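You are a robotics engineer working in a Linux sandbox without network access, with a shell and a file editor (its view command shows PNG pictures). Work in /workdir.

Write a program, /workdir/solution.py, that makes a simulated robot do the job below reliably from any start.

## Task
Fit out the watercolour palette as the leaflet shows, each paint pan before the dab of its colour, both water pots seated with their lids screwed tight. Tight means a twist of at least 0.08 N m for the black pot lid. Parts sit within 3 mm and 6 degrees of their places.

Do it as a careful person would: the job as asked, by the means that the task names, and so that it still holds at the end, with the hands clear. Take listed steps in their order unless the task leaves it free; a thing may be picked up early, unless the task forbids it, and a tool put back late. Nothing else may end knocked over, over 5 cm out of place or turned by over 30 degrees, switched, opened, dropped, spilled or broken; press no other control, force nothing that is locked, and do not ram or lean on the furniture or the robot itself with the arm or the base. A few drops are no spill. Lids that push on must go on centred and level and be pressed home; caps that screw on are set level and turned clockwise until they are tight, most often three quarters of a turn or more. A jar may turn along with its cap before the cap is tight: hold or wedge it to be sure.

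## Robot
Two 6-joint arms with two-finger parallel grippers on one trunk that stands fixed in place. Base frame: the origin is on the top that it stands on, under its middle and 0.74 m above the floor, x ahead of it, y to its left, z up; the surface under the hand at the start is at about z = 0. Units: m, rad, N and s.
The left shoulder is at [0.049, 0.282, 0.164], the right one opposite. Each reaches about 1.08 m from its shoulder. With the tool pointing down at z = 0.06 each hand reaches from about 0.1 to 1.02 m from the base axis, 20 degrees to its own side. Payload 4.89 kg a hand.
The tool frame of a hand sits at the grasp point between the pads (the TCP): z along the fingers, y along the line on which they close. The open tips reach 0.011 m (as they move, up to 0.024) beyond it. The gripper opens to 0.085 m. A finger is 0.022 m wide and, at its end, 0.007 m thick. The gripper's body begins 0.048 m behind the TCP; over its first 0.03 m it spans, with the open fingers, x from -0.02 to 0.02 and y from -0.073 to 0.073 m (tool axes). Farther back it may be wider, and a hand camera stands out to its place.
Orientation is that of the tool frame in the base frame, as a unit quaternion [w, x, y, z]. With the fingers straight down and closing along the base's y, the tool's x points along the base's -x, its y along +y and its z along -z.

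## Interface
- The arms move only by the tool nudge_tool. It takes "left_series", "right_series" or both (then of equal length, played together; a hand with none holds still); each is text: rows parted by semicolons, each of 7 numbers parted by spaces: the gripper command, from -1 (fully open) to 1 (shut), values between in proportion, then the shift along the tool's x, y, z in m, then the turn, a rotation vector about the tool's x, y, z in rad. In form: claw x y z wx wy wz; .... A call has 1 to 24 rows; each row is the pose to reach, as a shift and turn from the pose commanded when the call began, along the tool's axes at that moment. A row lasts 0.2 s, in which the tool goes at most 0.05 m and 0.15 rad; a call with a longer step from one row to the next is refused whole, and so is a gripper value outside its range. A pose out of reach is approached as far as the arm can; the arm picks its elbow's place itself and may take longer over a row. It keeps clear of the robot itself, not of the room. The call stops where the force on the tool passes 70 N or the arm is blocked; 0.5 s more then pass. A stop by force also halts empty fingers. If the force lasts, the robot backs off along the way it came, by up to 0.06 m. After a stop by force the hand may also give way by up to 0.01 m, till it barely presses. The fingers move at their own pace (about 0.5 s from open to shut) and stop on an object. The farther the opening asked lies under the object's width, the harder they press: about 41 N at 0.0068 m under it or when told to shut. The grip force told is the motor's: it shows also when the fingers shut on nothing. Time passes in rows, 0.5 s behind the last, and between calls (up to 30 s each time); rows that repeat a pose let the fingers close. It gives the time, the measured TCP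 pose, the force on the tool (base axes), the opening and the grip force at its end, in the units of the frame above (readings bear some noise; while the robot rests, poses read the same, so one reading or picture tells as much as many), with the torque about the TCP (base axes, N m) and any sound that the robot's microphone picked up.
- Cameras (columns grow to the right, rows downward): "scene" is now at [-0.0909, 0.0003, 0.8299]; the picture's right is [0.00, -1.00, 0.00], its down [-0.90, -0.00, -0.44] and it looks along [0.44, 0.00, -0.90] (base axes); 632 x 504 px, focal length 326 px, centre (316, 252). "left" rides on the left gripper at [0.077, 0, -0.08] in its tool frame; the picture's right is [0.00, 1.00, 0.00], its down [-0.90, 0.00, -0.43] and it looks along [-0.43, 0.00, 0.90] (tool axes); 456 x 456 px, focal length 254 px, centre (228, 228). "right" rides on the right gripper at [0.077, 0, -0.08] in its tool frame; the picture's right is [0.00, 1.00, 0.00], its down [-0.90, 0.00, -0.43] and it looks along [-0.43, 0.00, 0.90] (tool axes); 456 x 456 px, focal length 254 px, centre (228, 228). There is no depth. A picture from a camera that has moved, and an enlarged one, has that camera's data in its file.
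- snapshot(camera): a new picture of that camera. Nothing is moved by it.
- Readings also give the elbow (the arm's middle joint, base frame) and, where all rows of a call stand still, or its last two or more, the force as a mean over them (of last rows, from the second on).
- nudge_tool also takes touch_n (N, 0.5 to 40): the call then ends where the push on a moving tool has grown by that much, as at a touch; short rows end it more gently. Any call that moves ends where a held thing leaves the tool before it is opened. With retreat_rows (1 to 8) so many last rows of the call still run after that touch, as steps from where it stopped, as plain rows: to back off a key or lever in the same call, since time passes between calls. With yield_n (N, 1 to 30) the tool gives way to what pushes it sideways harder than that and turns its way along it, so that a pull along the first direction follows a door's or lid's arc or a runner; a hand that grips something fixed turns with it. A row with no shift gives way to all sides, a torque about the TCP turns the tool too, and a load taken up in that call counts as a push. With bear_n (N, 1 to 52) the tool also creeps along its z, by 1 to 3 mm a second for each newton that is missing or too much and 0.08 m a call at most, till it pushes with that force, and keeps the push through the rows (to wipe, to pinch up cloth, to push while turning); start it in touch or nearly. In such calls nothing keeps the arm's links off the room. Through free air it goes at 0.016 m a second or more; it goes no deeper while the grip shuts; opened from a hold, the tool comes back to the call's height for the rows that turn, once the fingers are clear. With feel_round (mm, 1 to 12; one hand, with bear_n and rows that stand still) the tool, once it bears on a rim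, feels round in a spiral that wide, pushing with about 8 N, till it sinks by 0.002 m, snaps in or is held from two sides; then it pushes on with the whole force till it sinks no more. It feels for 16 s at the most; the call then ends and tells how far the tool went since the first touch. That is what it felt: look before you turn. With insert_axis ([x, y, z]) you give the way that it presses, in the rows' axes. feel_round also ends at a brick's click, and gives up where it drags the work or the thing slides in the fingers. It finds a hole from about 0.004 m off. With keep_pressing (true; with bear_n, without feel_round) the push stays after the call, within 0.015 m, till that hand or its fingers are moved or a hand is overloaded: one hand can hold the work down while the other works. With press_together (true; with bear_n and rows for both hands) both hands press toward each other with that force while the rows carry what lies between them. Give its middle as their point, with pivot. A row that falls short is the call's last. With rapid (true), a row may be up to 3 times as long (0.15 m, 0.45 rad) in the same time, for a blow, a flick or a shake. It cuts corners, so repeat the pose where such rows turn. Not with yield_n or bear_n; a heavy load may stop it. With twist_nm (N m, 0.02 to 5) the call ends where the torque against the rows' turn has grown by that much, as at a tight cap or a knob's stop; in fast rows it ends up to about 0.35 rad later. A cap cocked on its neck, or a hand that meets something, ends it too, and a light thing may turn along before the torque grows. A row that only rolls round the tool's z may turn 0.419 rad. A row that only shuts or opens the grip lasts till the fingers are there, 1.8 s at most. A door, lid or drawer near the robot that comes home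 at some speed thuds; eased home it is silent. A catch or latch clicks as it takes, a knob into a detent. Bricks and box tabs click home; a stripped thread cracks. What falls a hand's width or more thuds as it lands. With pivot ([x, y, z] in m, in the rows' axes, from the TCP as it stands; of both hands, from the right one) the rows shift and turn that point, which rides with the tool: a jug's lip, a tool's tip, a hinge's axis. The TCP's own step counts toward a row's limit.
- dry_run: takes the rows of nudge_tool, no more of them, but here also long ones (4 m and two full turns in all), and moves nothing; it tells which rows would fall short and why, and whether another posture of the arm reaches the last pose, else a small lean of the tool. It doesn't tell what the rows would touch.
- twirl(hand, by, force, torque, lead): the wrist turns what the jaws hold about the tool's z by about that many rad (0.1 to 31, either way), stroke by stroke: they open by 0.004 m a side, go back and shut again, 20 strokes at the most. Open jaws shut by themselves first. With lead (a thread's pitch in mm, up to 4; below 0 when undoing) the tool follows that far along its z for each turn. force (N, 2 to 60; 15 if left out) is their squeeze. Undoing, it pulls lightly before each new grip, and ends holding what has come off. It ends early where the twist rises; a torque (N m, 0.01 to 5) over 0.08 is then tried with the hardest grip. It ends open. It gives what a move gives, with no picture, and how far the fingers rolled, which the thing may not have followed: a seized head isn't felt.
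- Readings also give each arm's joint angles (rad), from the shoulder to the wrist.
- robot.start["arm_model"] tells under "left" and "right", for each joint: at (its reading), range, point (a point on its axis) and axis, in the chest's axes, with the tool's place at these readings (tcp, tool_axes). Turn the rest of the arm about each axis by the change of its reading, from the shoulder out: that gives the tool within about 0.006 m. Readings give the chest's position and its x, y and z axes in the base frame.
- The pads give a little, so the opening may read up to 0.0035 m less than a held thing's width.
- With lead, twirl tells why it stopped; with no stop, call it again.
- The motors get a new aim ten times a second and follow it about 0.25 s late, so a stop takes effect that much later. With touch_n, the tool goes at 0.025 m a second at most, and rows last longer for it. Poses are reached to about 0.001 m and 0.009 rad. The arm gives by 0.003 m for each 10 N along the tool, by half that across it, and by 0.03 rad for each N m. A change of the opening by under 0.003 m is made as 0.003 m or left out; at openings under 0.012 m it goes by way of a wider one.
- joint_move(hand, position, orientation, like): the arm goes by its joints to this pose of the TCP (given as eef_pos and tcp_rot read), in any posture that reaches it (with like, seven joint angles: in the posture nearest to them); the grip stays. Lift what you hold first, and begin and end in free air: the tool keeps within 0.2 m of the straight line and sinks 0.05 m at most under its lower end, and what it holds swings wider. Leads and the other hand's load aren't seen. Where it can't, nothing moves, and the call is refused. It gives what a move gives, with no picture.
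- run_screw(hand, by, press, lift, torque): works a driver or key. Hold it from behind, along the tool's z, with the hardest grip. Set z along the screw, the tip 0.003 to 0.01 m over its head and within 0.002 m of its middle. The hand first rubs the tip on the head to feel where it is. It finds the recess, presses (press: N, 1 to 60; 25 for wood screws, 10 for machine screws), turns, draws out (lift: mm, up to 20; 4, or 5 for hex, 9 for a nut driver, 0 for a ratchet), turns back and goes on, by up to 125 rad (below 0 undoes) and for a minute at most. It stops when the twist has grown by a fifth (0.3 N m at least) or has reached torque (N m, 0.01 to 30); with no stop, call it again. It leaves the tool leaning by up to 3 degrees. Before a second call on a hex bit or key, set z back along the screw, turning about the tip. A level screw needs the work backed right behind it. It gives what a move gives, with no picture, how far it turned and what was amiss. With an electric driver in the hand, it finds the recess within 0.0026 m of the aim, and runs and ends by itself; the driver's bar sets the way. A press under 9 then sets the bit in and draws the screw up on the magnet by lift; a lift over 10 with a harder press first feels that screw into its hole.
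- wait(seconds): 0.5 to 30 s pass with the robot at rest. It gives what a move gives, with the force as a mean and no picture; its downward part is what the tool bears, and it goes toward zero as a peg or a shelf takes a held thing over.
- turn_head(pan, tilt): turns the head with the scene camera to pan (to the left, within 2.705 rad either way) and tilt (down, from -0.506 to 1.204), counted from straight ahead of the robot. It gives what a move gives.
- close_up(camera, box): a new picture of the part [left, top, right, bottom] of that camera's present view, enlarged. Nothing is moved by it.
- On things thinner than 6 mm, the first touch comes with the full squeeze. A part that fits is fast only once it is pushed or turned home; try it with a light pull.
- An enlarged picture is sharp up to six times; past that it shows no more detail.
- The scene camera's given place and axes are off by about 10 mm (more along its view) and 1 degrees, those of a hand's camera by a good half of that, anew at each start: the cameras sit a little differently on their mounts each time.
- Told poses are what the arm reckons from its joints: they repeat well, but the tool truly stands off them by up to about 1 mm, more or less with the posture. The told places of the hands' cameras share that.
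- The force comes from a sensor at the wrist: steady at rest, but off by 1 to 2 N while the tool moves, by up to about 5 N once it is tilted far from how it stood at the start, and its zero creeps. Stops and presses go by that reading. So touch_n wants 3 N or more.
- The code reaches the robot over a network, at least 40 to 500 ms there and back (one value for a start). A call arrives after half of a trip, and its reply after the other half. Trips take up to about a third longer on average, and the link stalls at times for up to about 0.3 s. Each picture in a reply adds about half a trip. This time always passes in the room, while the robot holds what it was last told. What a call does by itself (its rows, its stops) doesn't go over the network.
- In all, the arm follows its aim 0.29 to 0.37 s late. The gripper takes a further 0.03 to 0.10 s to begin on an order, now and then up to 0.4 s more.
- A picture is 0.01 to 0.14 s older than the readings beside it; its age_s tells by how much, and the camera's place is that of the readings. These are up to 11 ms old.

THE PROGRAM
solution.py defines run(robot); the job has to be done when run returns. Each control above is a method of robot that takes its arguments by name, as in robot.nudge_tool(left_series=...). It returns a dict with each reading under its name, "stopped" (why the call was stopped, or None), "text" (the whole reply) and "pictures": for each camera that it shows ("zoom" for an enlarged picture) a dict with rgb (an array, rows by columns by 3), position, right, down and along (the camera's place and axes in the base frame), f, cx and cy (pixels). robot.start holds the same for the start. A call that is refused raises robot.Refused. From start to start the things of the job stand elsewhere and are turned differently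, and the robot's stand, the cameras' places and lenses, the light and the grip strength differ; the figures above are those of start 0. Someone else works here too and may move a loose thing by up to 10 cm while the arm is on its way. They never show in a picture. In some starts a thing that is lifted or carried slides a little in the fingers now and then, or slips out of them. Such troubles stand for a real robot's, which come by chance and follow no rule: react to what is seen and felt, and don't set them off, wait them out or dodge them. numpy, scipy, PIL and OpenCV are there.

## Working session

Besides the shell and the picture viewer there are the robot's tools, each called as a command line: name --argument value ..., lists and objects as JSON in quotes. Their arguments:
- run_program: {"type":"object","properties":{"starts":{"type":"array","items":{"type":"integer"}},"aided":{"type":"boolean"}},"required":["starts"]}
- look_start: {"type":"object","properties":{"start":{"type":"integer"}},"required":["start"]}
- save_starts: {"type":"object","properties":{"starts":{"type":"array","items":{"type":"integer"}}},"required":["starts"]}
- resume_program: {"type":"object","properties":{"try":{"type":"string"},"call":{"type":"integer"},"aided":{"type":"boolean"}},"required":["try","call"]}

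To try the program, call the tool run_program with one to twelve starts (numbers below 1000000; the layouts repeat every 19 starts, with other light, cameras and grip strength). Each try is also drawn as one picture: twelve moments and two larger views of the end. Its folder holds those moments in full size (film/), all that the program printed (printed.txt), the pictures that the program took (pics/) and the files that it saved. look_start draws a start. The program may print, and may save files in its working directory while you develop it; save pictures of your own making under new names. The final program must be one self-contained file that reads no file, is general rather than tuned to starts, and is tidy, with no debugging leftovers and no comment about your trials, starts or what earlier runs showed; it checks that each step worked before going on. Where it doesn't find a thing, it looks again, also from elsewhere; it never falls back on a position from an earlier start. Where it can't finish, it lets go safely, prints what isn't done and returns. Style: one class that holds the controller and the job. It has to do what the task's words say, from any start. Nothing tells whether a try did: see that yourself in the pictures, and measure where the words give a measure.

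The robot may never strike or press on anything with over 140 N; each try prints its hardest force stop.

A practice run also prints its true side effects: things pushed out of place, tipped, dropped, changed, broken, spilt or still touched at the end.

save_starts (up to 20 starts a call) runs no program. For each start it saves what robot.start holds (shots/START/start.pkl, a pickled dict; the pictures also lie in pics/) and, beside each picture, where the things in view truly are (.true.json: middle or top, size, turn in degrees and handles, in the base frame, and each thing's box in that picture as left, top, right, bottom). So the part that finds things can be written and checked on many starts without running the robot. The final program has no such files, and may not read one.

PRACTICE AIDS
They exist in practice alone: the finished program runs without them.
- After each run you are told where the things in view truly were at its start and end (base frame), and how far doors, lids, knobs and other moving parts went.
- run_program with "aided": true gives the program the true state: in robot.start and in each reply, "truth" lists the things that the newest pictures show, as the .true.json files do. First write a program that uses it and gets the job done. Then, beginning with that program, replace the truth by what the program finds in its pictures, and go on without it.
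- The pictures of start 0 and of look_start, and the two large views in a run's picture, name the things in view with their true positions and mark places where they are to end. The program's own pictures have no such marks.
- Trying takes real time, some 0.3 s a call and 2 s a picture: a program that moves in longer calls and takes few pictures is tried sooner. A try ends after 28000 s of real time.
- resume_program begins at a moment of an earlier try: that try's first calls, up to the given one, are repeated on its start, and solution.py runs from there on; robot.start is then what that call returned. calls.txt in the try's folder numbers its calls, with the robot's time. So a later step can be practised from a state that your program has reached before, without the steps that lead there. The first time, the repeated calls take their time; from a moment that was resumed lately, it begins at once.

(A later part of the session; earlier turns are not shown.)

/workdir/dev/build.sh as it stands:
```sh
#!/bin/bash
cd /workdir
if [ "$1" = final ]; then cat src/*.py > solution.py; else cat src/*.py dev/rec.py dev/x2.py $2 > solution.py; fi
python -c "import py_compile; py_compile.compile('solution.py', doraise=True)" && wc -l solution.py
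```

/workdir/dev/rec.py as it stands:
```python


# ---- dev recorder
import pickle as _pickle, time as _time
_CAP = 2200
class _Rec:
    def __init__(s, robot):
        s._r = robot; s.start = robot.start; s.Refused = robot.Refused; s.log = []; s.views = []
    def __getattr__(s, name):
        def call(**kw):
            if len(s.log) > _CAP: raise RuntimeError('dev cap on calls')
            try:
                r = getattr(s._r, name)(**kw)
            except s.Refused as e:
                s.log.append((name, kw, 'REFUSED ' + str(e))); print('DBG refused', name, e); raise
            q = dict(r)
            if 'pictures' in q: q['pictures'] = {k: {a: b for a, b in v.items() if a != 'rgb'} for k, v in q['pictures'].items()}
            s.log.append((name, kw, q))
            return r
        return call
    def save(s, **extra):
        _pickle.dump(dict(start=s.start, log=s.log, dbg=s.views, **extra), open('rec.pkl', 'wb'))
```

```bash
cd /workdir; cat src/50_plan.py; cat src/45_stock.py
```

```text
    # ----------------------------------------------------------------- planning

    def possible_grips(self, kind):
        """Ways to hold a part, in sets of equal width and firmness: tool poses in the part's frame, and their flaws."""
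        half = SIZE[kind] / 2
        if kind == "pan":
            axes, core = [(Y, 0), (X, 0.4), (Z, 0.8)], grid(*(span(0.9 * extent, 0.0015) for extent in half))
        elif kind == "pot":
            axes, core = [(Y, 0), (X, 0)], grid(span(0.01, 0.002), span(0.01, 0.002), np.arange(-0.016, 0.007, 0.0015))
        elif kind == "brush":
            axes, core = [(turn(roll * X) @ Y, 0) for roll in span(0.5, 0.25)], grid(span(0.008, 0.002), [0], span(0.004, 0.001))
        else:
            axes, core = [(spin @ Y, 0) for spin in spins(180, 15)], grid([0], [0], span(half[2], 0.0005))
            axes += [(Z, 1.0)] if kind == "lid" else []
        sets, asides = {}, (0, -0.005, 0.005, -0.0085, 0.0085, -0.012, 0.012)[:{"pan": 7, "brush": 7, "lid": 5}.get(kind, 3)]
        for (axis, flaw), way in itertools.product(axes, (1, -1)):
            width = 2 * half[1] if kind in ("lid", "dish", "brush") and axis[2] < 0.9 else 2 * half @ axis
            first = unit(np.cross(np.cross(Z, axis), axis)) if axis[2] < 0.9 else X
            for pitch in np.radians(range(-50, 51, 10) if kind == "brush" else range(-180, 180, 10)):
                approach = turn(pitch * axis) @ first
                rotation = np.c_[np.cross(way * axis, approach), way * axis, approach]
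                local = core @ rotation
                for aside, depth in itertools.product(asides, GRIP_DEPTHS[kind]):
                    cover = np.mean((np.abs(local[:, 0] - aside) < 0.0095) & (local[:, 2] < depth))
                    firm = cover > (0.3 if abs(aside) < 0.006 else 0.15) and depth > (0.003 if kind == "brush" else -0.002)
                    if cover > 0.03:
                        grip = frame(rotation @ (aside, 0, depth - self.tip_length(width)), rotation)
                        weakness = 2 * (1 - cover) + 20 * abs(aside) if firm else 0.2 / cover
                        sets.setdefault((round(width, 4), firm), []).append((grip, flaw + weakness))
        return [SimpleNamespace(width=width, firm=firm, poses=np.array([grip for grip, _ in grips]),
                                flaws=np.array([flaw for _, flaw in grips])) for (width, firm), grips in sets.items()]

    def surroundings(self, parts):
        """Height maps widened by the margins that the fingers and the hand need, and by ampler ones."""
        heights = self.height_map(parts)
        return [self.widened(heights, margin) for margin in (0.002, 0.004, 0.010)]

    def hardship(self, hand, tools, width, surroundings):
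        """For each tool pose, how awkward it is to hold something of a width there; infinite where it can't be done."""
        tight, medium, ample = surroundings
        cost = np.full(len(tools), np.inf)
        lean = np.arccos(np.clip(-tools[:, 2, 2], -1, 1))
        raised = tools.copy()
        raised[:, 2, 3] += HOVER
        index = np.flatnonzero((lean < 1.2) & self.posture(hand, tools).fine & self.posture(hand, raised).fine)
        fingers, body = (np.vstack(points) for points in zip(self.hand_points(width), self.hand_points(width + GRIP_PLAY)))
        for heights, points, least in ((tight, fingers, 0.0012), (medium, body, 0.003)):
            index = index[self.headroom(heights, tools[index], points) > least]
        if not len(index):
            return cost
        room = np.minimum(*(self.elbow_room(hand, poses[index], width + GRIP_PLAY) for poses in (tools, raised)))
        cost[index] = (lean[index] ** 2 + 0.02 * self.posture(hand, tools[index]).roll ** 2
                       + np.where(room > 0.003, 0.5 * (room < 0.012), np.inf)
                       + 0.6 * (self.headroom(medium, tools[index], fingers) < 0.0012)
                       + 0.5 * (self.headroom(ample, tools[index], body) < 0.008))
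        return cost

    def shunned(self, hand, tools):
        """Which of the tool poses resemble one that the arm has failed to get to."""
        like = np.zeros(len(tools), bool)
        for other, pose in self.failures:
            if other == hand:
                near = np.linalg.norm(tools[:, :3, 3] - pose[:3, 3], axis=1) < 0.02
                like |= near & ((tools[:, :3, :3] * pose[:3, :3]).sum((1, 2)) > 1 + 2 * np.cos(0.2))
        return like

    def takings(self, hand, kind, pose, surroundings, firm=True):
        """The firm or else the slight grips by which a hand can take a part at a pose, with their costs."""
        sets = []
        for grips in (grips for grips in self.grips[kind] if grips.firm == firm):
            tools = pose @ grips.poses
            costs = grips.flaws + 0.5 * self.hardship(hand, tools, grips.width, surroundings)
            usable = np.isfinite(costs) & ~self.shunned(hand, tools)
            sets.append(SimpleNamespace(width=grips.width, poses=grips.poses[usable], costs=costs[usable]))
        return sets

    def best_move(self, hand, takings, goals, surroundings, most_lean):
        """The best way to bring a part to one of the goals without changing the grip, or None."""
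        best = None
        for grips, goal in itertools.product(takings, goals):
            tools = goal @ grips.poses
            index = np.flatnonzero((-tools[:, 2, 2] > np.cos(most_lean)) & (grips.costs < (best.cost if best else np.inf)))
            index = index[~self.shunned(hand, tools[index])]
            costs = grips.costs[index] + self.hardship(hand, tools[index], grips.width, surroundings)
            if costs.min(initial=np.inf) < (best.cost if best else np.inf):
                best = SimpleNamespace(hand=hand, goal=goal, grip=grips.poses[index[costs.argmin()]], width=grips.width,
                                       cost=costs.min(), slot=None)
        return best

    def place_of(self, slot):
        """The pose that a part has when it sits in a slot."""
        return self.palette @ slot.place

    def landing_of(self, slot):
        """The pose in which a part is set into a slot: a lid rests higher until it is screwed down."""
        return shifted(self.place_of(slot), THREAD_TRAVEL * slot.loose * Z)

    def free_spots(self, part, near):
        """A few level places on or by the mats with room around them, the best first."""
        heights = self.height_map(self.others(part))
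        room = 0.5 * np.linalg.norm(SIZE[part.kind][:2]) + 0.008
        level = self.widened(heights, room) + self.widened(-heights, room) < 0.001
        free = cv2.distanceTransform((heights < MAT_TOP + 0.001).astype(np.uint8), cv2.DIST_L2, 3) * MAP_CELL
        spots = np.vstack([carry(mat, grid(span(0.18, 0.01), span(0.18, 0.01), [0])) for mat in self.mats.values()])
        rows, columns = self.cells(spots).T
        spots[:, 2] = heights[rows, columns]
        reach = np.min([np.linalg.norm((spots - ARM_BASE * (1, side, 1))[:, :2], axis=1) for side in SIDE.values()], axis=0)
        merit = np.minimum(free[rows, columns], 0.08) - 0.1 * np.linalg.norm(spots - near, axis=1) - np.maximum(0.3 - reach, 0)
        merit[~level[rows, columns] | (spots[:, 2] > MAT_TOP + 0.001)] = -np.inf
        chosen = []
        while len(chosen) < 5 and np.isfinite(merit.max()):
            chosen.append(spots[merit.argmax()])
            merit[np.linalg.norm(spots - chosen[-1], axis=1) < 0.07] = -np.inf
        return chosen

    def standing(self, kind, spot, rotation):
        """The pose of a part that touches the level of a spot."""
        return frame(spot - (self.outline(kind) @ rotation[2]).min() * Z, rotation)

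    def come_to_rest(self, kind, pose):
        """The pose that a part takes when it is let go, upright if it leans only a little."""
        if pose[2, 2] < 0.7:
            return pose
        spot = np.r_[pose[:2, 3], carry(pose, self.outline(kind))[:, 2].min()]
        return self.standing(kind, spot, turn(swing(pose[:3, 2], Z)) @ pose[:3, :3])

    def propped(self, lid, out):
        """Free poses in which a lid stands on its rim with its top against the side of the palette that faces one way."""
        heights = self.widened(self.height_map(self.others(lid)), 0.002)
        spots = out * (np.r_[PALETTE_SIZE, 0] / 2 + SIZE["lid"][2] / 2 + 0.002) + np.outer(span(0.08, 0.04), np.cross(Z, out))
        poses = [self.standing("lid", spot * (1, 1, 0), self.palette[:3, :3] @ turn(swing(Z, -out))) for spot in carry(self.palette, spots)]
        return [pose for pose in poses if self.headroom(heights, pose, self.filling("lid") * (1, 1, 0.3))[0] > -0.002]

    def stages(self, part, upness, onward=False):
        """Sets of poses in which a part may be set down, the best first: nearer to upright or, unless it is to get onward, as it lies."""
        kind, lying = part.kind, np.pi / 2
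        tilts = [0, 0.3, 0.55] if upness > -0.7 else [lying]
        if upness < 0.7 and not onward:
            tilts.append(lying if upness > -0.7 else np.pi)
        for tilt in tilts:
            own = spins(360, 30 if kind in ROUND else 90) if 0 < tilt < np.pi else [np.eye(3)]
            if kind == "lid" and tilt == lying:
                yield from ([pose @ frame(NONE, spin) for pose in self.propped(part, out) for spin in own] for out in (X, -X, Y, -Y))
                continue
            for spot in self.free_spots(part, part.pose[:3, 3]):
                yield [self.standing(kind, spot, yaw @ turn(tilt * Y) @ spin) for yaw in spins(360, 30) for spin in own]

    def plan(self, part, slot):
        """The next move that brings a part nearer its slot: into it, or to where it can be taken better."""
        kind, load = part.kind, self.load
        hands = ["left", "right"] if kind == "pan" else ["right", "left"]
        around = self.surroundings(self.others(part))
        at_slot = self.surroundings(self.others(part, slot.base and slot.base.part))
        goals = [self.landing_of(slot) @ frame(NONE, spin) for spin in spins(360, {"pan": 180, "pot": 90, "brush": 360}.get(kind, 30))]
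        ready = part.pose[2, 2] > 0.7 and (kind != "pan" or part.tints) and not (load and load.setbacks > 2)

        def into_slot(hand, takings):
            return self.best_move(hand, takings, goals, at_slot, 0.7 if kind == "brush" else 0.45)

        def leads_on(hand, rest):
            takings = self.takings(hand, kind, rest, around)
            if rest[2, 2] > 0.7:
                return into_slot(hand, takings)
            return any(self.best_move(hand, takings, stages, around, 1.15) for stages in self.stages(part, rest[2, 2], onward=True))

        for firm, hand in [(True, load.hand)] if load else itertools.product((True, False), hands):
            if load:
                takings = [SimpleNamespace(width=load.width, poses=load.grip[None], costs=np.zeros(1))]
            else:
                takings = self.takings(hand, kind, part.pose, around, firm)
            if not any(len(grips.costs) for grips in takings):
                continue
            move = ready and firm and into_slot(hand, takings)
            if move:
                move.slot = slot
                return move
            for stages in self.stages(part, part.pose[2, 2]):
                moves = [self.best_move(hand, takings, [stage], around, 1.15) for stage in stages]
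                for move in sorted(filter(None, moves), key=lambda move: move.cost)[:3]:
                    if any(leads_on(other, self.come_to_rest(kind, move.goal)) for other in hands):
                        return move
        return None

    # -------------------------------------------------------------- taking stock

    def look_around(self, hand, target, radius):
        """Views of the surroundings of a point from three sides, and from other sides each time."""
        height, views = 0.15 + 1.15 * radius, []
        region = target + edge_oval(NONE, radius, 24)[:, :3]
        spin = turn(0.7 * sum(np.linalg.norm(earlier - target) < 0.05 for earlier in self.surveyed) * Z)
        self.surveyed.append(target)
        for ahead, aside in ((-0.1, -0.42), (0.4, -0.05), (0.05, 0.3), (0.35, -0.4), (0.35, 0.3), (0.0, -0.7), (0.6, 0.0), (0.0, 0.0)):
            eye = target + height * spin @ (ahead, SIDE[hand] * aside, 1)
            if len(views) < 3 and self.go(hand, self.look_from(hand, eye, target), FULL_OPENING):
                self.settle(hand)
                views.append(self.hide_fingers(self.photo(hand, region, 2)))
        return views

    def missing(self):
        """How many parts of each kind there should be besides the ones known for sure."""
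        counts = {kind: count - sum(part.kind == kind and part.sure for part in self.parts) for kind, count in self.stock.items()}
        return {kind: count for kind, count in counts.items() if count > 0}

    def doubtful(self, kind):
        """The parts of a kind that have only been made out faintly, the likeliest first."""
        return sorted((part for part in self.parts if part.kind == kind and not part.sure), key=lambda part: -part.evidence)

    def slot_of(self, part):
        return next((slot for slot in self.slots if slot.part is part), None)

    def forget(self, part):
        self.parts = self.others(part)
        if self.slot_of(part):
            self.slot_of(part).part = None

    def covered(self, part):
        return any(self.lies_on(other, part) for other in self.parts)

    def find_lid_on(self, slot, views):
        """Notes a lid that lies on the pot of a slot, straight or askew."""
        guesses = [self.landing_of(slot) @ frame(NONE, turn(0.2 * axis)) for axis in (NONE, X, -X, Y, -Y)]
        guesses = self.search(self.models["lid"], guesses, grid(span(0.008, 0.002), span(0.008, 0.002), span(0.004, 0.004)), views, 0.0012)
        poses = [self.fit(self.models["lid"], guess, views, (0.003, 0.002, 0.0015, 0.001), [0.005, 0.005, 0.003, 0.1, 0.1, 0.2])
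                 for guess in (guesses[0], guesses[0] @ TURNED_OVER)]
        sighting = max((self.judged("lid", pose, views) for pose in poses), key=lambda sighting: sighting.evidence)
        if sighting.sure and sighting.plausible:
            self.parts.append(sighting)

    def confirm(self, part, views):
        """Checks that a part is still where it was, and forgets it if it isn't."""
        slot = self.slot_of(part)
        if self.covered(part):
            return
        nearby = [other for other in self.others(part) if self.distance_to(other, part.pose[:3, 3]) < 0.1 and not self.overlap(part, other)]
        views, model = self.without(views, nearby), self.showing(part.kind, part.pose)
        pose = self.fit(model, part.pose, views, (0.002, 0.0015, 0.001), [0.005, 0.005, 0.002, 0.05, 0.05, 0.1])
        support = self.borne_out(part.kind, pose, views)
        if len(support) < 25:
            return
        if support.mean() < (0.4 if slot else 0.55):
            self.forget(part)
        elif not slot:
            part.pose = self.aligned(part.kind, pose, part.pose)
        elif support.mean() > 0.7 and not self.near(part.kind, pose, self.place_of(slot), 1.25):
            slot.part, part.pose = None, pose

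    def take_stock(self, views, middle, radius, kinds):
        """Brings the list of parts up to date around a point."""
        within = [part for part in self.parts if np.linalg.norm((part.pose[:3, 3] - middle)[:2]) < radius]
        for slot in self.slots:
            if "lid" in self.missing() and slot.base and any(part is slot.base.part and not self.covered(part) for part in within):
                self.find_lid_on(slot, views)
        for part in within:
            if part.sure:
                self.confirm(part, views)
            else:
                self.forget(part)
        wanted = {kind: count for kind, count in self.missing().items() if kind in kinds}
        for part in self.find_parts(views, middle, radius, wanted):
            self.parts.append(part)
            aloft = part.pose[2, 3] > MAT_TOP + 0.01 and abs(part.pose[2, 0]) < 0.07
            if part.kind == "brush" and aloft and not self.over_palette(part.pose[:3, 3]):
                self.cradles.append(self.levelled(part.pose, MAT_TOP))
        self.parts = [part for part in self.parts if part.sure or part.kind in self.missing()]

    def survey_mat(self, hand, kinds):
        """Finds a mat more exactly, and the parts on and around it."""
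        views = self.look_around(hand, self.mats[hand][:3, 3], 0.215)
        if len(views) < 2:
            return
        mat, score = self.find_flat("mat", self.mats[hand][:3, 3], (0.06, 0.06), span(0.5, 0.035), views, 0.02)[0]
        if score > 0.7:
            for view in views:
                seen = self.fit(self.models["mat"], mat, [view], (0.003, 0.002, 0.0015, 0.001), LEVEL)
                if np.all(np.less(gap(seen, mat), (0.001, 0.005))):
                    view.pose = mat @ inverse(seen) @ view.pose
            self.mats[hand] = mat
        self.take_stock(views, self.mats[hand][:3, 3], 0.22, kinds)

    def survey(self, point, radius):
        """Takes stock around a point, with the hand on its side."""
        middle = point * (1, 1, 0) + MAT_TOP * Z
        hand = min(SIDE, key=lambda hand: 0.1 * self.parked[hand] - SIDE[hand] * (middle[1] - 0.03))
        views = self.look_around(hand, middle, radius)
        if len(views) > 1:
            self.follow_palette(hand, self.without(views, self.parts))
            self.take_stock(views, middle, radius, STOCK)

    def survey_about(self, part):
        """Takes stock as far around a part's last place as it may have been moved."""
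        self.survey(part.pose[:3, 3], 0.115 + SIZE[part.kind][0] / 2)

    def search_table(self, kind):
        """Looks for the missing parts of a kind, at the likeliest places first. Failing that, makes do with faint sightings."""
        looks = [partial(self.survey, part.pose[:3, 3], 0.045 + SIZE[kind][0] / 2) for part in self.doubtful(kind)]
        looks += [partial(self.survey, self.surveyed[-1], 0.2)] + [partial(self.survey_mat, hand, STOCK) for hand in SIDE]
        looks += [partial(self.survey, spot, 0.2) for spot in (self.palette[:3, 3], *TABLE_SPOTS)]
        for look in looks:
            if kind in self.missing():
                look()
        for part in self.doubtful(kind):
            if kind in self.missing():
                part.sure = True
            else:
                self.forget(part)
        self.stock[kind] -= self.missing().get(kind, 0)
```

```bash
cd /workdir; export OMP_NUM_THREADS=1 OPENBLAS_NUM_THREADS=1; cat > dev/big.py <<'E'
import glob,sys,os
import numpy as np, cv2
from PIL import Image
run=sys.argv[1]; want=[int(a) for a in sys.argv[2:]]
names=[l.split()[3] for l in open(run+'/calls.txt')]
zooms=sorted(glob.glob(run+'/pics/*_zoom.png'),key=lambda f:int(os.path.basename(f).split('_')[0]))
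calls=[i+1 for i,n in enumerate(names) if n=='close_up']; ims=[]
for c,f in zip(calls,zooms):
    if c in want:
        print(c,f)
        im=cv2.resize(np.array(Image.open(f).convert('RGB')),(400,400),interpolation=cv2.INTER_AREA); cv2.putText(im,str(c),(3,18),0,0.7,(255,255,0),2); ims.append(im)
while len(ims)%4: ims.append(ims[0]*0)
Image.fromarray(np.vstack([np.hstack(ims[i:i+4]) for i in range(0,len(ims),4)])).save('/tmp/v.png')
E
python dev/big.py runs/036_start1029 115 123 128 138 143 151 156 166 171 179 184 194
```

```text
115 runs/036_start1029/pics/135_zoom.png
123 runs/036_start1029/pics/144_zoom.png
128 runs/036_start1029/pics/149_zoom.png
138 runs/036_start1029/pics/161_zoom.png
143 runs/036_start1029/pics/166_zoom.png
151 runs/036_start1029/pics/175_zoom.png
156 runs/036_start1029/pics/180_zoom.png
166 runs/036_start1029/pics/191_zoom.png
171 runs/036_start1029/pics/197_zoom.png
179 runs/036_start1029/pics/205_zoom.png
```

View /tmp/v.png

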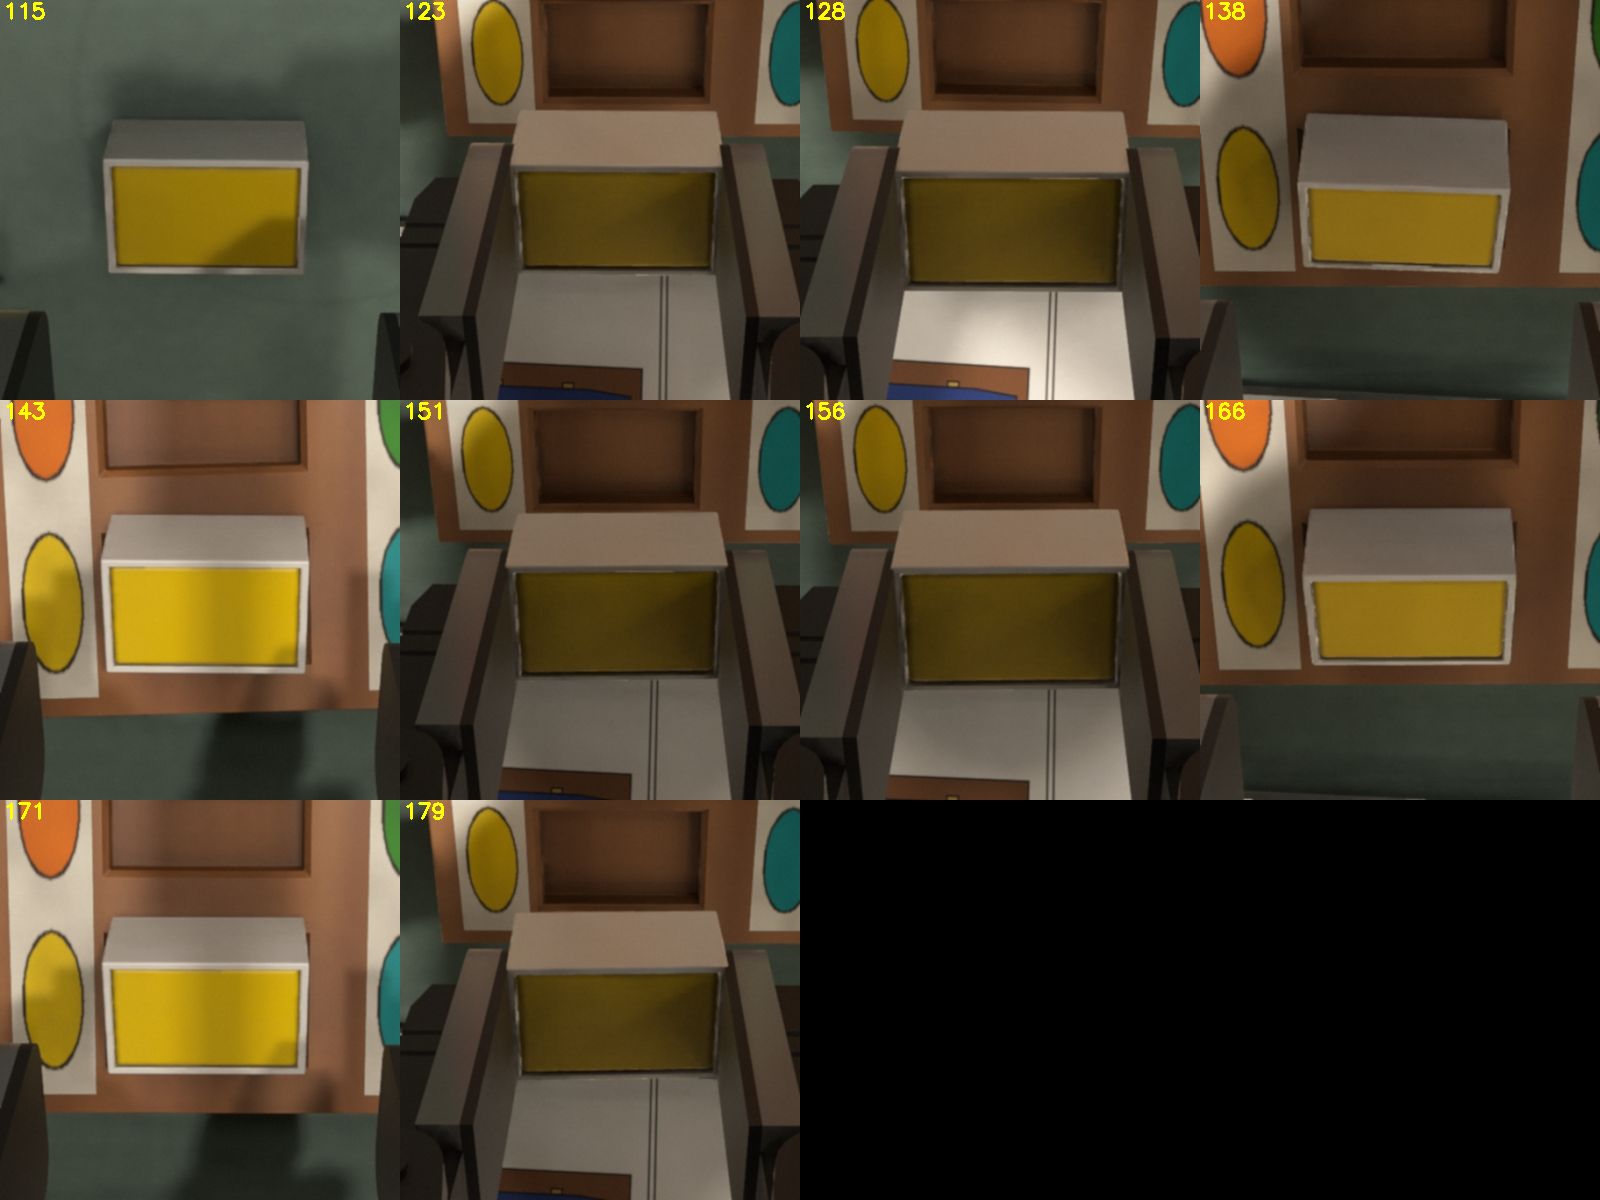

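```bash
cd /workdir; dev/build.sh dev
```

```text
1962 solution.py
```

run_program --starts '[1029]' --aided true

```text
start 1029: the program ran to its end; ended at 1117 s after 853 calls; force stops 0; side effects: none; picture: runs/037_start1029/film.png
truly, at the start (base frame, m): studio palette middle [0.358, 0.022, 0.018], turned -179.0 degrees; yellow paint pan middle [0.449, 0.433, 0.014], turned -19.0 degrees; orange paint pan middle [0.327, 0.222, 0.017], turned 39.0 degrees; red paint pan middle [0.192, 0.223, 0.012], turned 5.0 degrees; pink paint pan middle [0.321, 0.366, 0.017], turned 146.0 degrees; purple paint pan middle [0.407, 0.363, 0.017], turned 93.0 degrees; blue paint pan middle [0.344, 0.438, 0.011], turned -84.0 degrees; teal paint pan middle [0.517, 0.306, 0.011], turned -9.0 degrees; beige paint pan middle [0.331, 0.281, 0.017], turned 48.0 degrees; brown paint pan middle [0.357, 0.168, 0.017], turned -128.0 degrees; grey paint pan middle [0.472, 0.367, 0.017], turned -90.0 degrees; black paint pan middle [0.251, 0.269, 0.017], turned 83.0 degrees; square water pot middle [0.428, -0.236, 0.028], turned -80.0 degrees; white mixing dish middle [0.488, -0.421, 0.015], turned -100.0 degrees; square water pot middle [0.367, -0.313, 0.028], turned 75.0 degrees; white mixing dish middle [0.356, -0.459, 0.016], turned 68.0 degrees
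truly, at the end (base frame, m): studio palette middle [0.357, 0.021, 0.018], turned -179.0 degrees; yellow paint pan middle [0.486, -0.049, 0.023], turned 1.0 degrees; orange paint pan middle [0.454, -0.049, 0.023], turned 1.0 degrees; red paint pan middle [0.42, -0.05, 0.023], turned 1.0 degrees; pink paint pan middle [0.388, -0.051, 0.023], turned -179.0 degrees; purple paint pan middle [0.355, -0.051, 0.023], turned 1.0 degrees; blue paint pan middle [0.322, -0.052, 0.023], turned -179.0 degrees; teal paint pan middle [0.486, 0.011, 0.023], turned 1.0 degrees; green paint pan middle [0.452, 0.011, 0.023], turned 1.0 degrees; beige paint pan middle [0.419, 0.01, 0.023], turned 1.0 degrees; brown paint pan middle [0.386, 0.009, 0.023], turned -179.0 degrees; grey paint pan middle [0.354, 0.009, 0.023], turned -179.0 degrees; black paint pan middle [0.321, 0.008, 0.023], turned -179.0 degrees; square water pot middle [0.247, -0.055, 0.03], turned -90.0 degrees; white mixing dish middle [0.312, 0.092, 0.024], turned -40.0 degrees; square water pot middle [0.245, 0.015, 0.03], turned 180.0 degrees
tries [2, 2, 4, 2, 2, 2, 4, 6, 3, 2, 2, 3, 2, 2, 2, 2, 2, 2, 2, 2]
The palette is fitted out.
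cpu 86
```

```bash
cd /workdir; cp keep/sol_c.py solution.py; grep -n -E "PLAN|held|again|press" runs/037_start1029/log.txt | cut -c1-190 | head -150
```

```text
12:  160 #148 PLAN paint pan 1 try 1 pan@[449 436  15] tilt 23 left cost 0.99 w 0.032 lean 23/0 
13:  167 #152   again ag 0.96 d[-0.19 -0.31 -0.85] r[ 0.2  0.7 -0.9]
14:  179 #160   held ag [0.46 0.31 0.46 0.45 0.52 0.54] d[-0.   -0.42 -0.18] r[-0.1  0.7  0.1]
18:  196 #169   press d[-1.43 -0.23  0.85] r[-2.  -0.7  0.7] F [ 0.1 -1.2  0.1] calls 8
19:  200 #173   again ag 0.97 d[ 0.97  2.41 -0.21] r[0.3 0.9 0.7]
21:  200 #174 PLAN paint pan 2 try 1 pan@[327 225  18] tilt 3 left cost 0.91 w 0.032 lean 3/0 
22:  204 #178   again ag 0.93 d[-0.71 -0.28 -0.62] r[-0.6  1.3 -0.3]
23:  215 #186   held ag [0.52 0.51 0.52 0.52 0.51 0.53] d[ 0.01 -0.19  2.02] r[ 0.1  1.3 -0.2]
26:  224 #192   press d[ 0.93 -1.49 -1.15] r[-0.1 -0.2 -0.4] F [-1.6 -2.   6.8] calls 5
27:  228 #196   again ag 0.98 d[-0.75  1.82 -0.5 ] r[ 0.   1.1 -0.2]
29:  228 #197 PLAN paint pan 3 try 1 pan@[192 226  12] tilt 31 left cost 1.85 w 0.032 lean 9/40 STAGE [0.42 0.24 0.02] tilt 0
30:  234 #201   again ag 0.89 d[-0.3   0.14 -0.32] r[ 0.  -0.2 -0.2]
31:  244 #209   held ag [0.61 0.65 0.67 0.63 0.45 0.46] d[0.   0.02 2.95] r[-0.6  9.7  0.5]
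32:  244 #209 PLAN paint pan 3 try 2 pan@[191 226  12] tilt 31 left cost 0.28 w 0.032 lean 1/30 STAGE [0.42 0.24 0.02] tilt 0
33:  248 #213   held ag [0.67 0.67 0.66 0.66 0.64 0.64] d[ 0.    0.   -0.33] r[-0.2 -1.6  0.3]
34:  254 #216   press d[ 0.26 -0.05 -0.85] r[ 0.2  0.1 -0. ] F [-0.1  0.6  1.3] calls 3
35:  258 #220   again ag 0.99 d[ 0.64  1.97 -0.45] r[ 0.   0.2 -0.1]
36:  258 #220 PLAN paint pan 3 try 3 pan@[423 240  16] tilt 0 left cost 0.90 w 0.032 lean 0/0 
37:  262 #224   again ag 0.91 d[ 0.8  -0.18 -0.29] r[ 0.1  0.3 -0.1]
38:  272 #232   held ag [0.51 0.51 0.51 0.51 0.61 0.51] d[ 0.01 -0.18  1.  ] r[ 0.2 -0.2 -0.3]
41:  281 #238   press d[ 0.66 -1.27 -1.53] r[-0.3  0.  -0. ] F [-0.1 -3.3  4. ] calls 5
42:  285 #242   again ag 0.98 d[-0.86  1.83 -0.5 ] r[0.3 0.9 0.3]
44:  285 #243 PLAN paint pan 4 try 1 pan@[320 368  18] tilt 1 left cost 0.91 w 0.032 lean 1/0 
45:  291 #247   again ag 0.94 d[-0.06  0.15 -0.8 ] r[0.5 0.5 0.2]
46:  301 #255   held ag [0.55 0.54 0.44 0.53 0.6  0.53] d[-0.01 -0.35  1.01] r[ 0.4  1.5 -0.5]
50:  318 #263   press d[-0.25 -3.12  0.46] r[ 0.9  0.2 -0.3] F [-0.1 -0.7  0.7] calls 7
51:  322 #267   again ag 0.98 d[ 0.56  2.01 -0.44] r[ 0.6  0.5 -0.6]
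53:  322 #268 PLAN paint pan 5 try 1 pan@[406 365  18] tilt 0 left cost 0.92 w 0.032 lean 0/0 
54:  328 #272   again ag 0.91 d[-0.18 -0.73 -0.69] r[-0.6 -0.1  0. ]
55:  340 #280   held ag [0.42 0.57 0.56 0.44 0.56 0.56] d[ 0.   -0.14  2.69] r[-0.2 -0.4  0.2]
59:  358 #288   press d[ 0.74 -2.39 -1.32] r[-1.   0.1  0.2] F [-0.6 -2.1  1.4] calls 7
60:  362 #292   again ag 0.98 d[-1.09  1.81 -0.72] r[0.4 0.9 0.4]
62:  362 #293 PLAN paint pan 6 try 1 pan@[343 439  13] tilt 30 left cost 1.05 w 0.032 lean 30/0 
63:  368 #297   again ag 0.97 d[-0.71 -1.18 -0.52] r[-0.2  0.  -0.4]
64:  381 #305   held ag [0.57 0.55 0.6  0.59 0.62 0.56] d[-0.01  0.59  1.29] r[-0.1 -0.1  0.2]
67:  391 #312   press d[ 0.19 -0.76 -0.62] r[-0.3  0.1 -0. ] F [-1.  -0.5  9.9] calls 6
68:  396 #317   again ag 0.99 d[ 0.22  1.26 -0.39] r[0.4 0.7 0.2]
70:  396 #318 PLAN paint pan 7 try 1 pan@[515 308  12] tilt 30 left cost 1.53 w 0.032 lean 20/10 
71:  402 #322   again ag 0.96 d[ 0.63  0.3  -0.52] r[ 0.1  0.  -0.9]
72:  413 #330   held ag [0.43 0.44 0.44 0.46 0.46 0.64] d[-3.86  1.22  6.8 ] r[-0.1  1.9  0.2]
74:  413 #331 PLAN paint pan 7 try 2 pan@[516 308  12] tilt 30 left cost 0.05 w 0.032 lean 18/12 
75:  416 #335   held ag [0.66 0.66 0.66 0.66 0.66 0.66] d[ 0.    0.07 -0.04] r[-0.1 -0.   0. ]
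78:  425 #341   press d[ 0.7  -0.35 -0.22] r[0.  0.1 0.5] F [-1.3  0.9  8.1] calls 5
79:  430 #345   again ag 0.98 d[-2.41  0.21  1.91] r[-0.  16.5 -0.6]
81:  430 #346 PLAN paint pan 7 try 3 pan@[484  13  24] tilt 17 left cost 1.16 w 0.032 lean 17/0 
82:  434 #350   again ag 0.98 d[-0.43 -0.31 -0.9 ] r[-0.6  0.  -0.1]
83:  443 #358   held ag [0.53 0.49 0.49 0.39 0.46 0.69] d[-0.01  0.59 -1.31] r[ 0.1 -2.  -0. ]
86:  452 #364   press d[ 0.41 -0.73 -0.31] r[0.  0.  0.1] F [-2.6 -2.7  9.6] calls 5
87:  457 #368   again ag 0.98 d[-0.43  0.94 -0.36] r[0.4 1.  0.3]
89:  457 #369 PLAN paint pan 8 try 1 pan@[195 343  16] tilt 23 left cost 2.52 w 0.021 lean 24/40 STAGE [0.36 0.38 0.02] tilt 0
92:  457 #369 PLAN paint pan 8 try 2 pan@[195 343  16] tilt 23 left cost 2.62 w 0.021 lean 24/40 STAGE [0.36 0.38 0.02] tilt 0
93:  463 #373   again ag 0.99 d[-0.01  0.25 -0.54] r[-0.1 -0.3 -0.6]
94:  475 #381   held ag [0.53 0.51 0.52 0.52 0.6  0.65] d[-0.01 -0.16  1.51] r[-0.1  4.2  0.1]
95:  480 #384   press d[0.41 0.34 0.98] r[-0.   0.1 -0.1] F [ 0.6 -0.2  1.4] calls 3
96:  484 #388   again ag 0.99 d[-0.41  2.17 -0.4 ] r[-0.   0.1 -0.3]
97:  484 #388 PLAN paint pan 8 try 3 pan@[362 380  16] tilt 0 left cost 0.91 w 0.032 lean 0/0 
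98:  490 #392   again ag 0.94 d[ 1.24 -0.24 -0.47] r[ 0.1  0.1 -0.1]
99:  500 #400   held ag [0.45 0.37 0.45 0.55 0.64 0.47] d[-8.39  0.73  8.6 ] r[-0.   2.   0.2]
101:  500 #401 PLAN paint pan 8 try 4 pan@[363 380  16] tilt 0 left cost 0.01 w 0.032 lean 2/2 
102:  504 #405   held ag [0.66 0.66 0.66 0.71 0.71 0.71] d[ 0.    0.03 -0.09] r[-0.  -0.1 -0. ]
105:  513 #411   press d[ 0.98 -0.44 -3.46] r[-0.2  0.2  0.1] F [-1.1  0.3  7.9] calls 5
106:  517 #415   again ag 0.98 d[-3.56  0.82  3.31] r[ 0.2 16.7  0.2]
108:  517 #416 PLAN paint pan 8 try 5 pan@[450  13  26] tilt 17 left cost 0.94 w 0.032 lean 17/0 
109:  521 #420   again ag 0.98 d[ 0.84  0.26 -1.95] r[ 0.3 -0.6 -0.1]
110:  530 #428   held ag [0.52 0.5  0.52 0.53 0.63 0.49] d[-0.   -0.12 -0.19] r[ 0.2  0.5 -0.2]
113:  539 #434   press d[ 0.51 -0.8  -0.94] r[-0.3 -0.  -0.3] F [ 0.4 -1.9  8.7] calls 5
114:  544 #438   again ag 0.99 d[-0.56  1.73 -0.46] r[ 0.5  1.  -0.4]
116:  544 #439 PLAN paint pan 9 try 1 pan@[330 283  18] tilt 1 left cost 0.90 w 0.032 lean 1/0 
117:  550 #444   again ag 0.90 d[-0.59 -0.39 -0.46] r[-0.4  0.4 -0.7]
118:  560 #452   held ag [0.08 0.55 0.54 0.08 0.8  0.54] d[-0.41  1.65  4.78] r[ 0.3 -0.8 -0.2]
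120:  560 #453 PLAN paint pan 9 try 2 pan@[330 283  18] tilt 1 left cost 0.01 w 0.032 lean 2/1 
121:  563 #457   held ag [0.78 0.78 0.78 0.83 0.83 0.66] d[ 0.01  0.3  -0.33] r[ 0.  -0.8 -0.1]
124:  572 #463   press d[ 1.18 -0.06 -2.47] r[-0.  -0.4  0. ] F [-0.3  2.3  9.8] calls 5
125:  578 #468   again ag 0.98 d[-1.52 -0.06 -0.55] r[-0.1  1.2  0.1]
127:  578 #469 PLAN paint pan 10 try 1 pan@[357 171  18] tilt 2 left cost 0.91 w 0.032 lean 2/0 
128:  582 #473   again ag 0.96 d[-0.24 -0.87 -0.71] r[-0.7  0.6 -0.6]
129:  592 #481   held ag [0.52 0.53 0.54 0.53 0.55 0.68] d[0.01 0.5  2.63] r[-0.   0.4  0.1]
132:  601 #487   press d[ 1.1  -1.12 -1.86] r[-0.3 -0.1  0.2] F [ 1.2 -0.1  9.5] calls 5
133:  606 #491   again ag 0.99 d[-1.3   1.17 -0.19] r[0.  0.7 0.4]
135:  606 #492 PLAN paint pan 11 try 1 pan@[471 369  18] tilt 0 left cost 0.92 w 0.032 lean 0/0 
136:  611 #496   again ag 0.95 d[ 0.05 -0.79 -0.74] r[-0.5  0.1  0.1]
137:  622 #504   held ag [0.11 0.52 0.52 0.11 0.75 0.53] d[-0.45  1.78  3.67] r[ 0.3 -1.3 -0.3]
140:  631 #510   press d[-0.13 -0.07  1.9 ] r[ 0.1  0.2 -0.2] F [-1.   0.8  8.5] calls 5
141:  636 #514   again ag 0.98 d[ 0.75  0.51 -0.55] r[0.2 0.9 0.1]
143:  636 #515 PLAN paint pan 12 try 1 pan@[251 271  18] tilt 1 left cost 1.17 w 0.032 lean 1/0 
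144:  641 #519   again ag 0.90 d[-1.03 -1.3  -0.63] r[-1.1  0.2 -0.9]
148:  659 #543 PLAN paint pan 12 try 2 pan@[250 271  18] tilt 1 left cost 1.25 w 0.032 lean 10/10 
149:  666 #547   again ag 0.95 d[ 0.86 -0.18 -0.58] r[0.6 0.  0.3]
150:  678 #555   held ag [0.45 0.41 0.47 0.54 0.6  0.6 ] d[-0.    0.83 -0.24] r[ 0.2  2.6 -0.2]
154:  695 #563   press d[-1.16 -1.78  1.51] r[ 0.8  0.3 -0.3] F [-0.3  0.2  0.5] calls 7
155:  699 #567   again ag 0.99 d[ 1.56  0.9  -0.77] r[ 0.3  1.2 -0.3]
157:  699 #568 PLAN water pot 1 try 1 pot@[ 429 -236   28] tilt 0 right cost 0.99 w 0.036 lean 0/0 
158:  707 #574   again ag 0.78 d[ 0.55 -0.33 -0.07] r[-0.1 -0.  -0.4]
159:  718 #582   held ag [0.68 0.68 0.69 0.64 0.62 0.64] d[-0.   -0.17 -0.17] r[-0.1 -0.6  0.1]
162:  727 #588   press d[ 0.28  0.38 -0.25] r[-0.2 -0.3  0.1] F [-0.2 -1.2  5.6] calls 5
163:  731 #592   again ag 0.92 d[-0.29 -0.06 -0.68] r[ 0.1 -0.3  0.2]
165:  731 #593 PLAN water pot 2 try 1 pot@[ 367 -313   28] tilt 0 right cost 0.99 w 0.036 lean 0/0 
166:  736 #597   again ag 0.80 d[ 0.5  -0.53 -0.13] r[-0.2 -0.5  0. ]
167:  748 #606   held ag [0.52 0.52 0.58 0.52 0.52 0.39] d[ 0.01 -0.12  0.46] r[-0.1 -1.3 -0.1]
170:  757 #612   press d[-0.23  1.27  0.62] r[ 0.4 -0.1 -0. ] F [-3.2  3.8  1.4] calls 5
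171:  761 #616   again ag 0.84 d[ 0.28 -1.81 -0.38] r[ 0.5 -0.1 -0. ]
173:  761 #617 PLAN lid of water pot 1 try 1 lid@[ 262 -185   13] tilt 20 right cost 0.58 w 0.037 lean 14/10 
174:  766 #621   again ag 0.89 d[-0.04 -0.27  0.11] r[-0.7  0.3 -0.1]
175:  776 #629   held ag [0.69 0.66 0.64 0.7  0.94 0.78] d[-2.15 -0.31 -0.45] r[ 0.2  3.2 -0. ]
178:  784 #635   press d[ 0.61  0.69 -1.47] r[ 0.1 -0.3 -0. ] F [ 1.7 -0.6  8.2] calls 5
179:  789 #639   again ag 0.86 d[-2.44 -1.71  0.62] r[ 0.5 -1.  -0. ]
183:  863 #673 PLAN lid of water pot 2 try 1 lid@[ 465 -324   17] tilt 1 right cost 0.52 w 0.037 lean 1/0 
184:  868 #677   again ag 0.87 d[ 0.54 -0.42 -0.3 ] r[-0.2  0.6  0. ]
185:  878 #685   held ag [0.91 0.81 0.91 0.91 0.82 0.8 ] d[-0.01 -0.29  0.86] r[0.2 0.7 0. ]
188:  886 #691   press d[ 0.57  0.38 -0.97] r[-0.2  0.4 -0.2] F [-1.5  0.   8.2] calls 5
189:  891 #695   again ag 0.94 d[-1.16 -1.23  0.3 ] r[ 0.5 -0.8  0. ]
194:  978 #739 PLAN red brush try 1 brush@[ 214 -310   23] tilt 0 right cost 0.13 w 0.012 lean 14/14 
195:  982 #743   again ag 0.98 d[-0.11  0.04 -0.12] r[-0.1  0.   0.1]
196:  994 #751   held ag [0.73 0.76 0.68 0.84 0.84 0.79] d[-0.01 -0.29 -1.32] r[ 0.   0.5 -0.2]
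198:  999 #755   press d[0.81 0.16 0.05] r[-0.1 -0.1  0. ] F [ 0.  -0.3  1.9] calls 3
199: 1003 #759   again ag 0.95 d[ 0.45 -0.59 -0.17] r[-0.   0.4 -0. ]
201: 1003 #760 PLAN blue brush try 1 brush@[ 263 -326   22] tilt 0 right cost 0.21 w 0.012 lean 20/20 
202: 1010 #765   again ag 0.97 d[ 0.88 -0.33 -0.24] r[-0.5  0.   0.1]
203: 1022 #773   held ag [0.69 0.6  0.68 0.76 0.74 0.76] d[-0.01  0.18 -1.33] r[-0.   1.1  0.1]
205: 1027 #777   press d[0.15 0.23 1.23] r[ 0.3 -0.1  0.2] F [0.4 0.7 0. ] calls 3
206: 1031 #781   again ag 0.95 d[ 0.34 -0.59 -0.19] r[-0.   0.4  0.4]
208: 1031 #782 PLAN mixing dish 1 try 1 dish@[ 488 -421   15] tilt 17 right cost 0.69 w 0.05 lean 17/0 
209: 1038 #786   again ag 0.81 d[ 1.18 -0.52  0.31] r[ 0.3  0.3 -0.1]
210: 1050 #794   held ag [0.69 0.69 0.69 0.68 0.68 0.69] d[ 0.01 -0.28 -0.44] r[-0.  -0.6  0. ]
213: 1060 #801   press d[ 0.01  0.07 -0.55] r[-0.2  0.3  0.2] F [-1.  -1.   5.1] calls 6
214: 1064 #805   again ag 0.85 d[-0.13 -0.44 -0.54] r[ 0.1  0.5 -0. ]
216: 1064 #806 PLAN mixing dish 2 try 1 dish@[ 357 -458   16] tilt 18 right cost 0.70 w 0.05 lean 18/0 
217: 1071 #810   again ag 0.80 d[ 0.85 -0.75  0.32] r[ 0.6 -0.1 -0. ]
218: 1084 #818   held ag [0.48 0.47 0.48 0.55 0.55 0.56] d[ 0.   -0.11  0.37] r[ 0.2  0.1 -0. ]
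221: 1092 #824   press d[ 0.07  0.2  -1.36] r[-0.  -0.1 -0. ] F [-2.1  1.4  7. ] calls 5
222: 1098 #829   again ag 0.89 d[-0.3  -0.97 -0.41] r[-0.4  0.3 -0. ]
```

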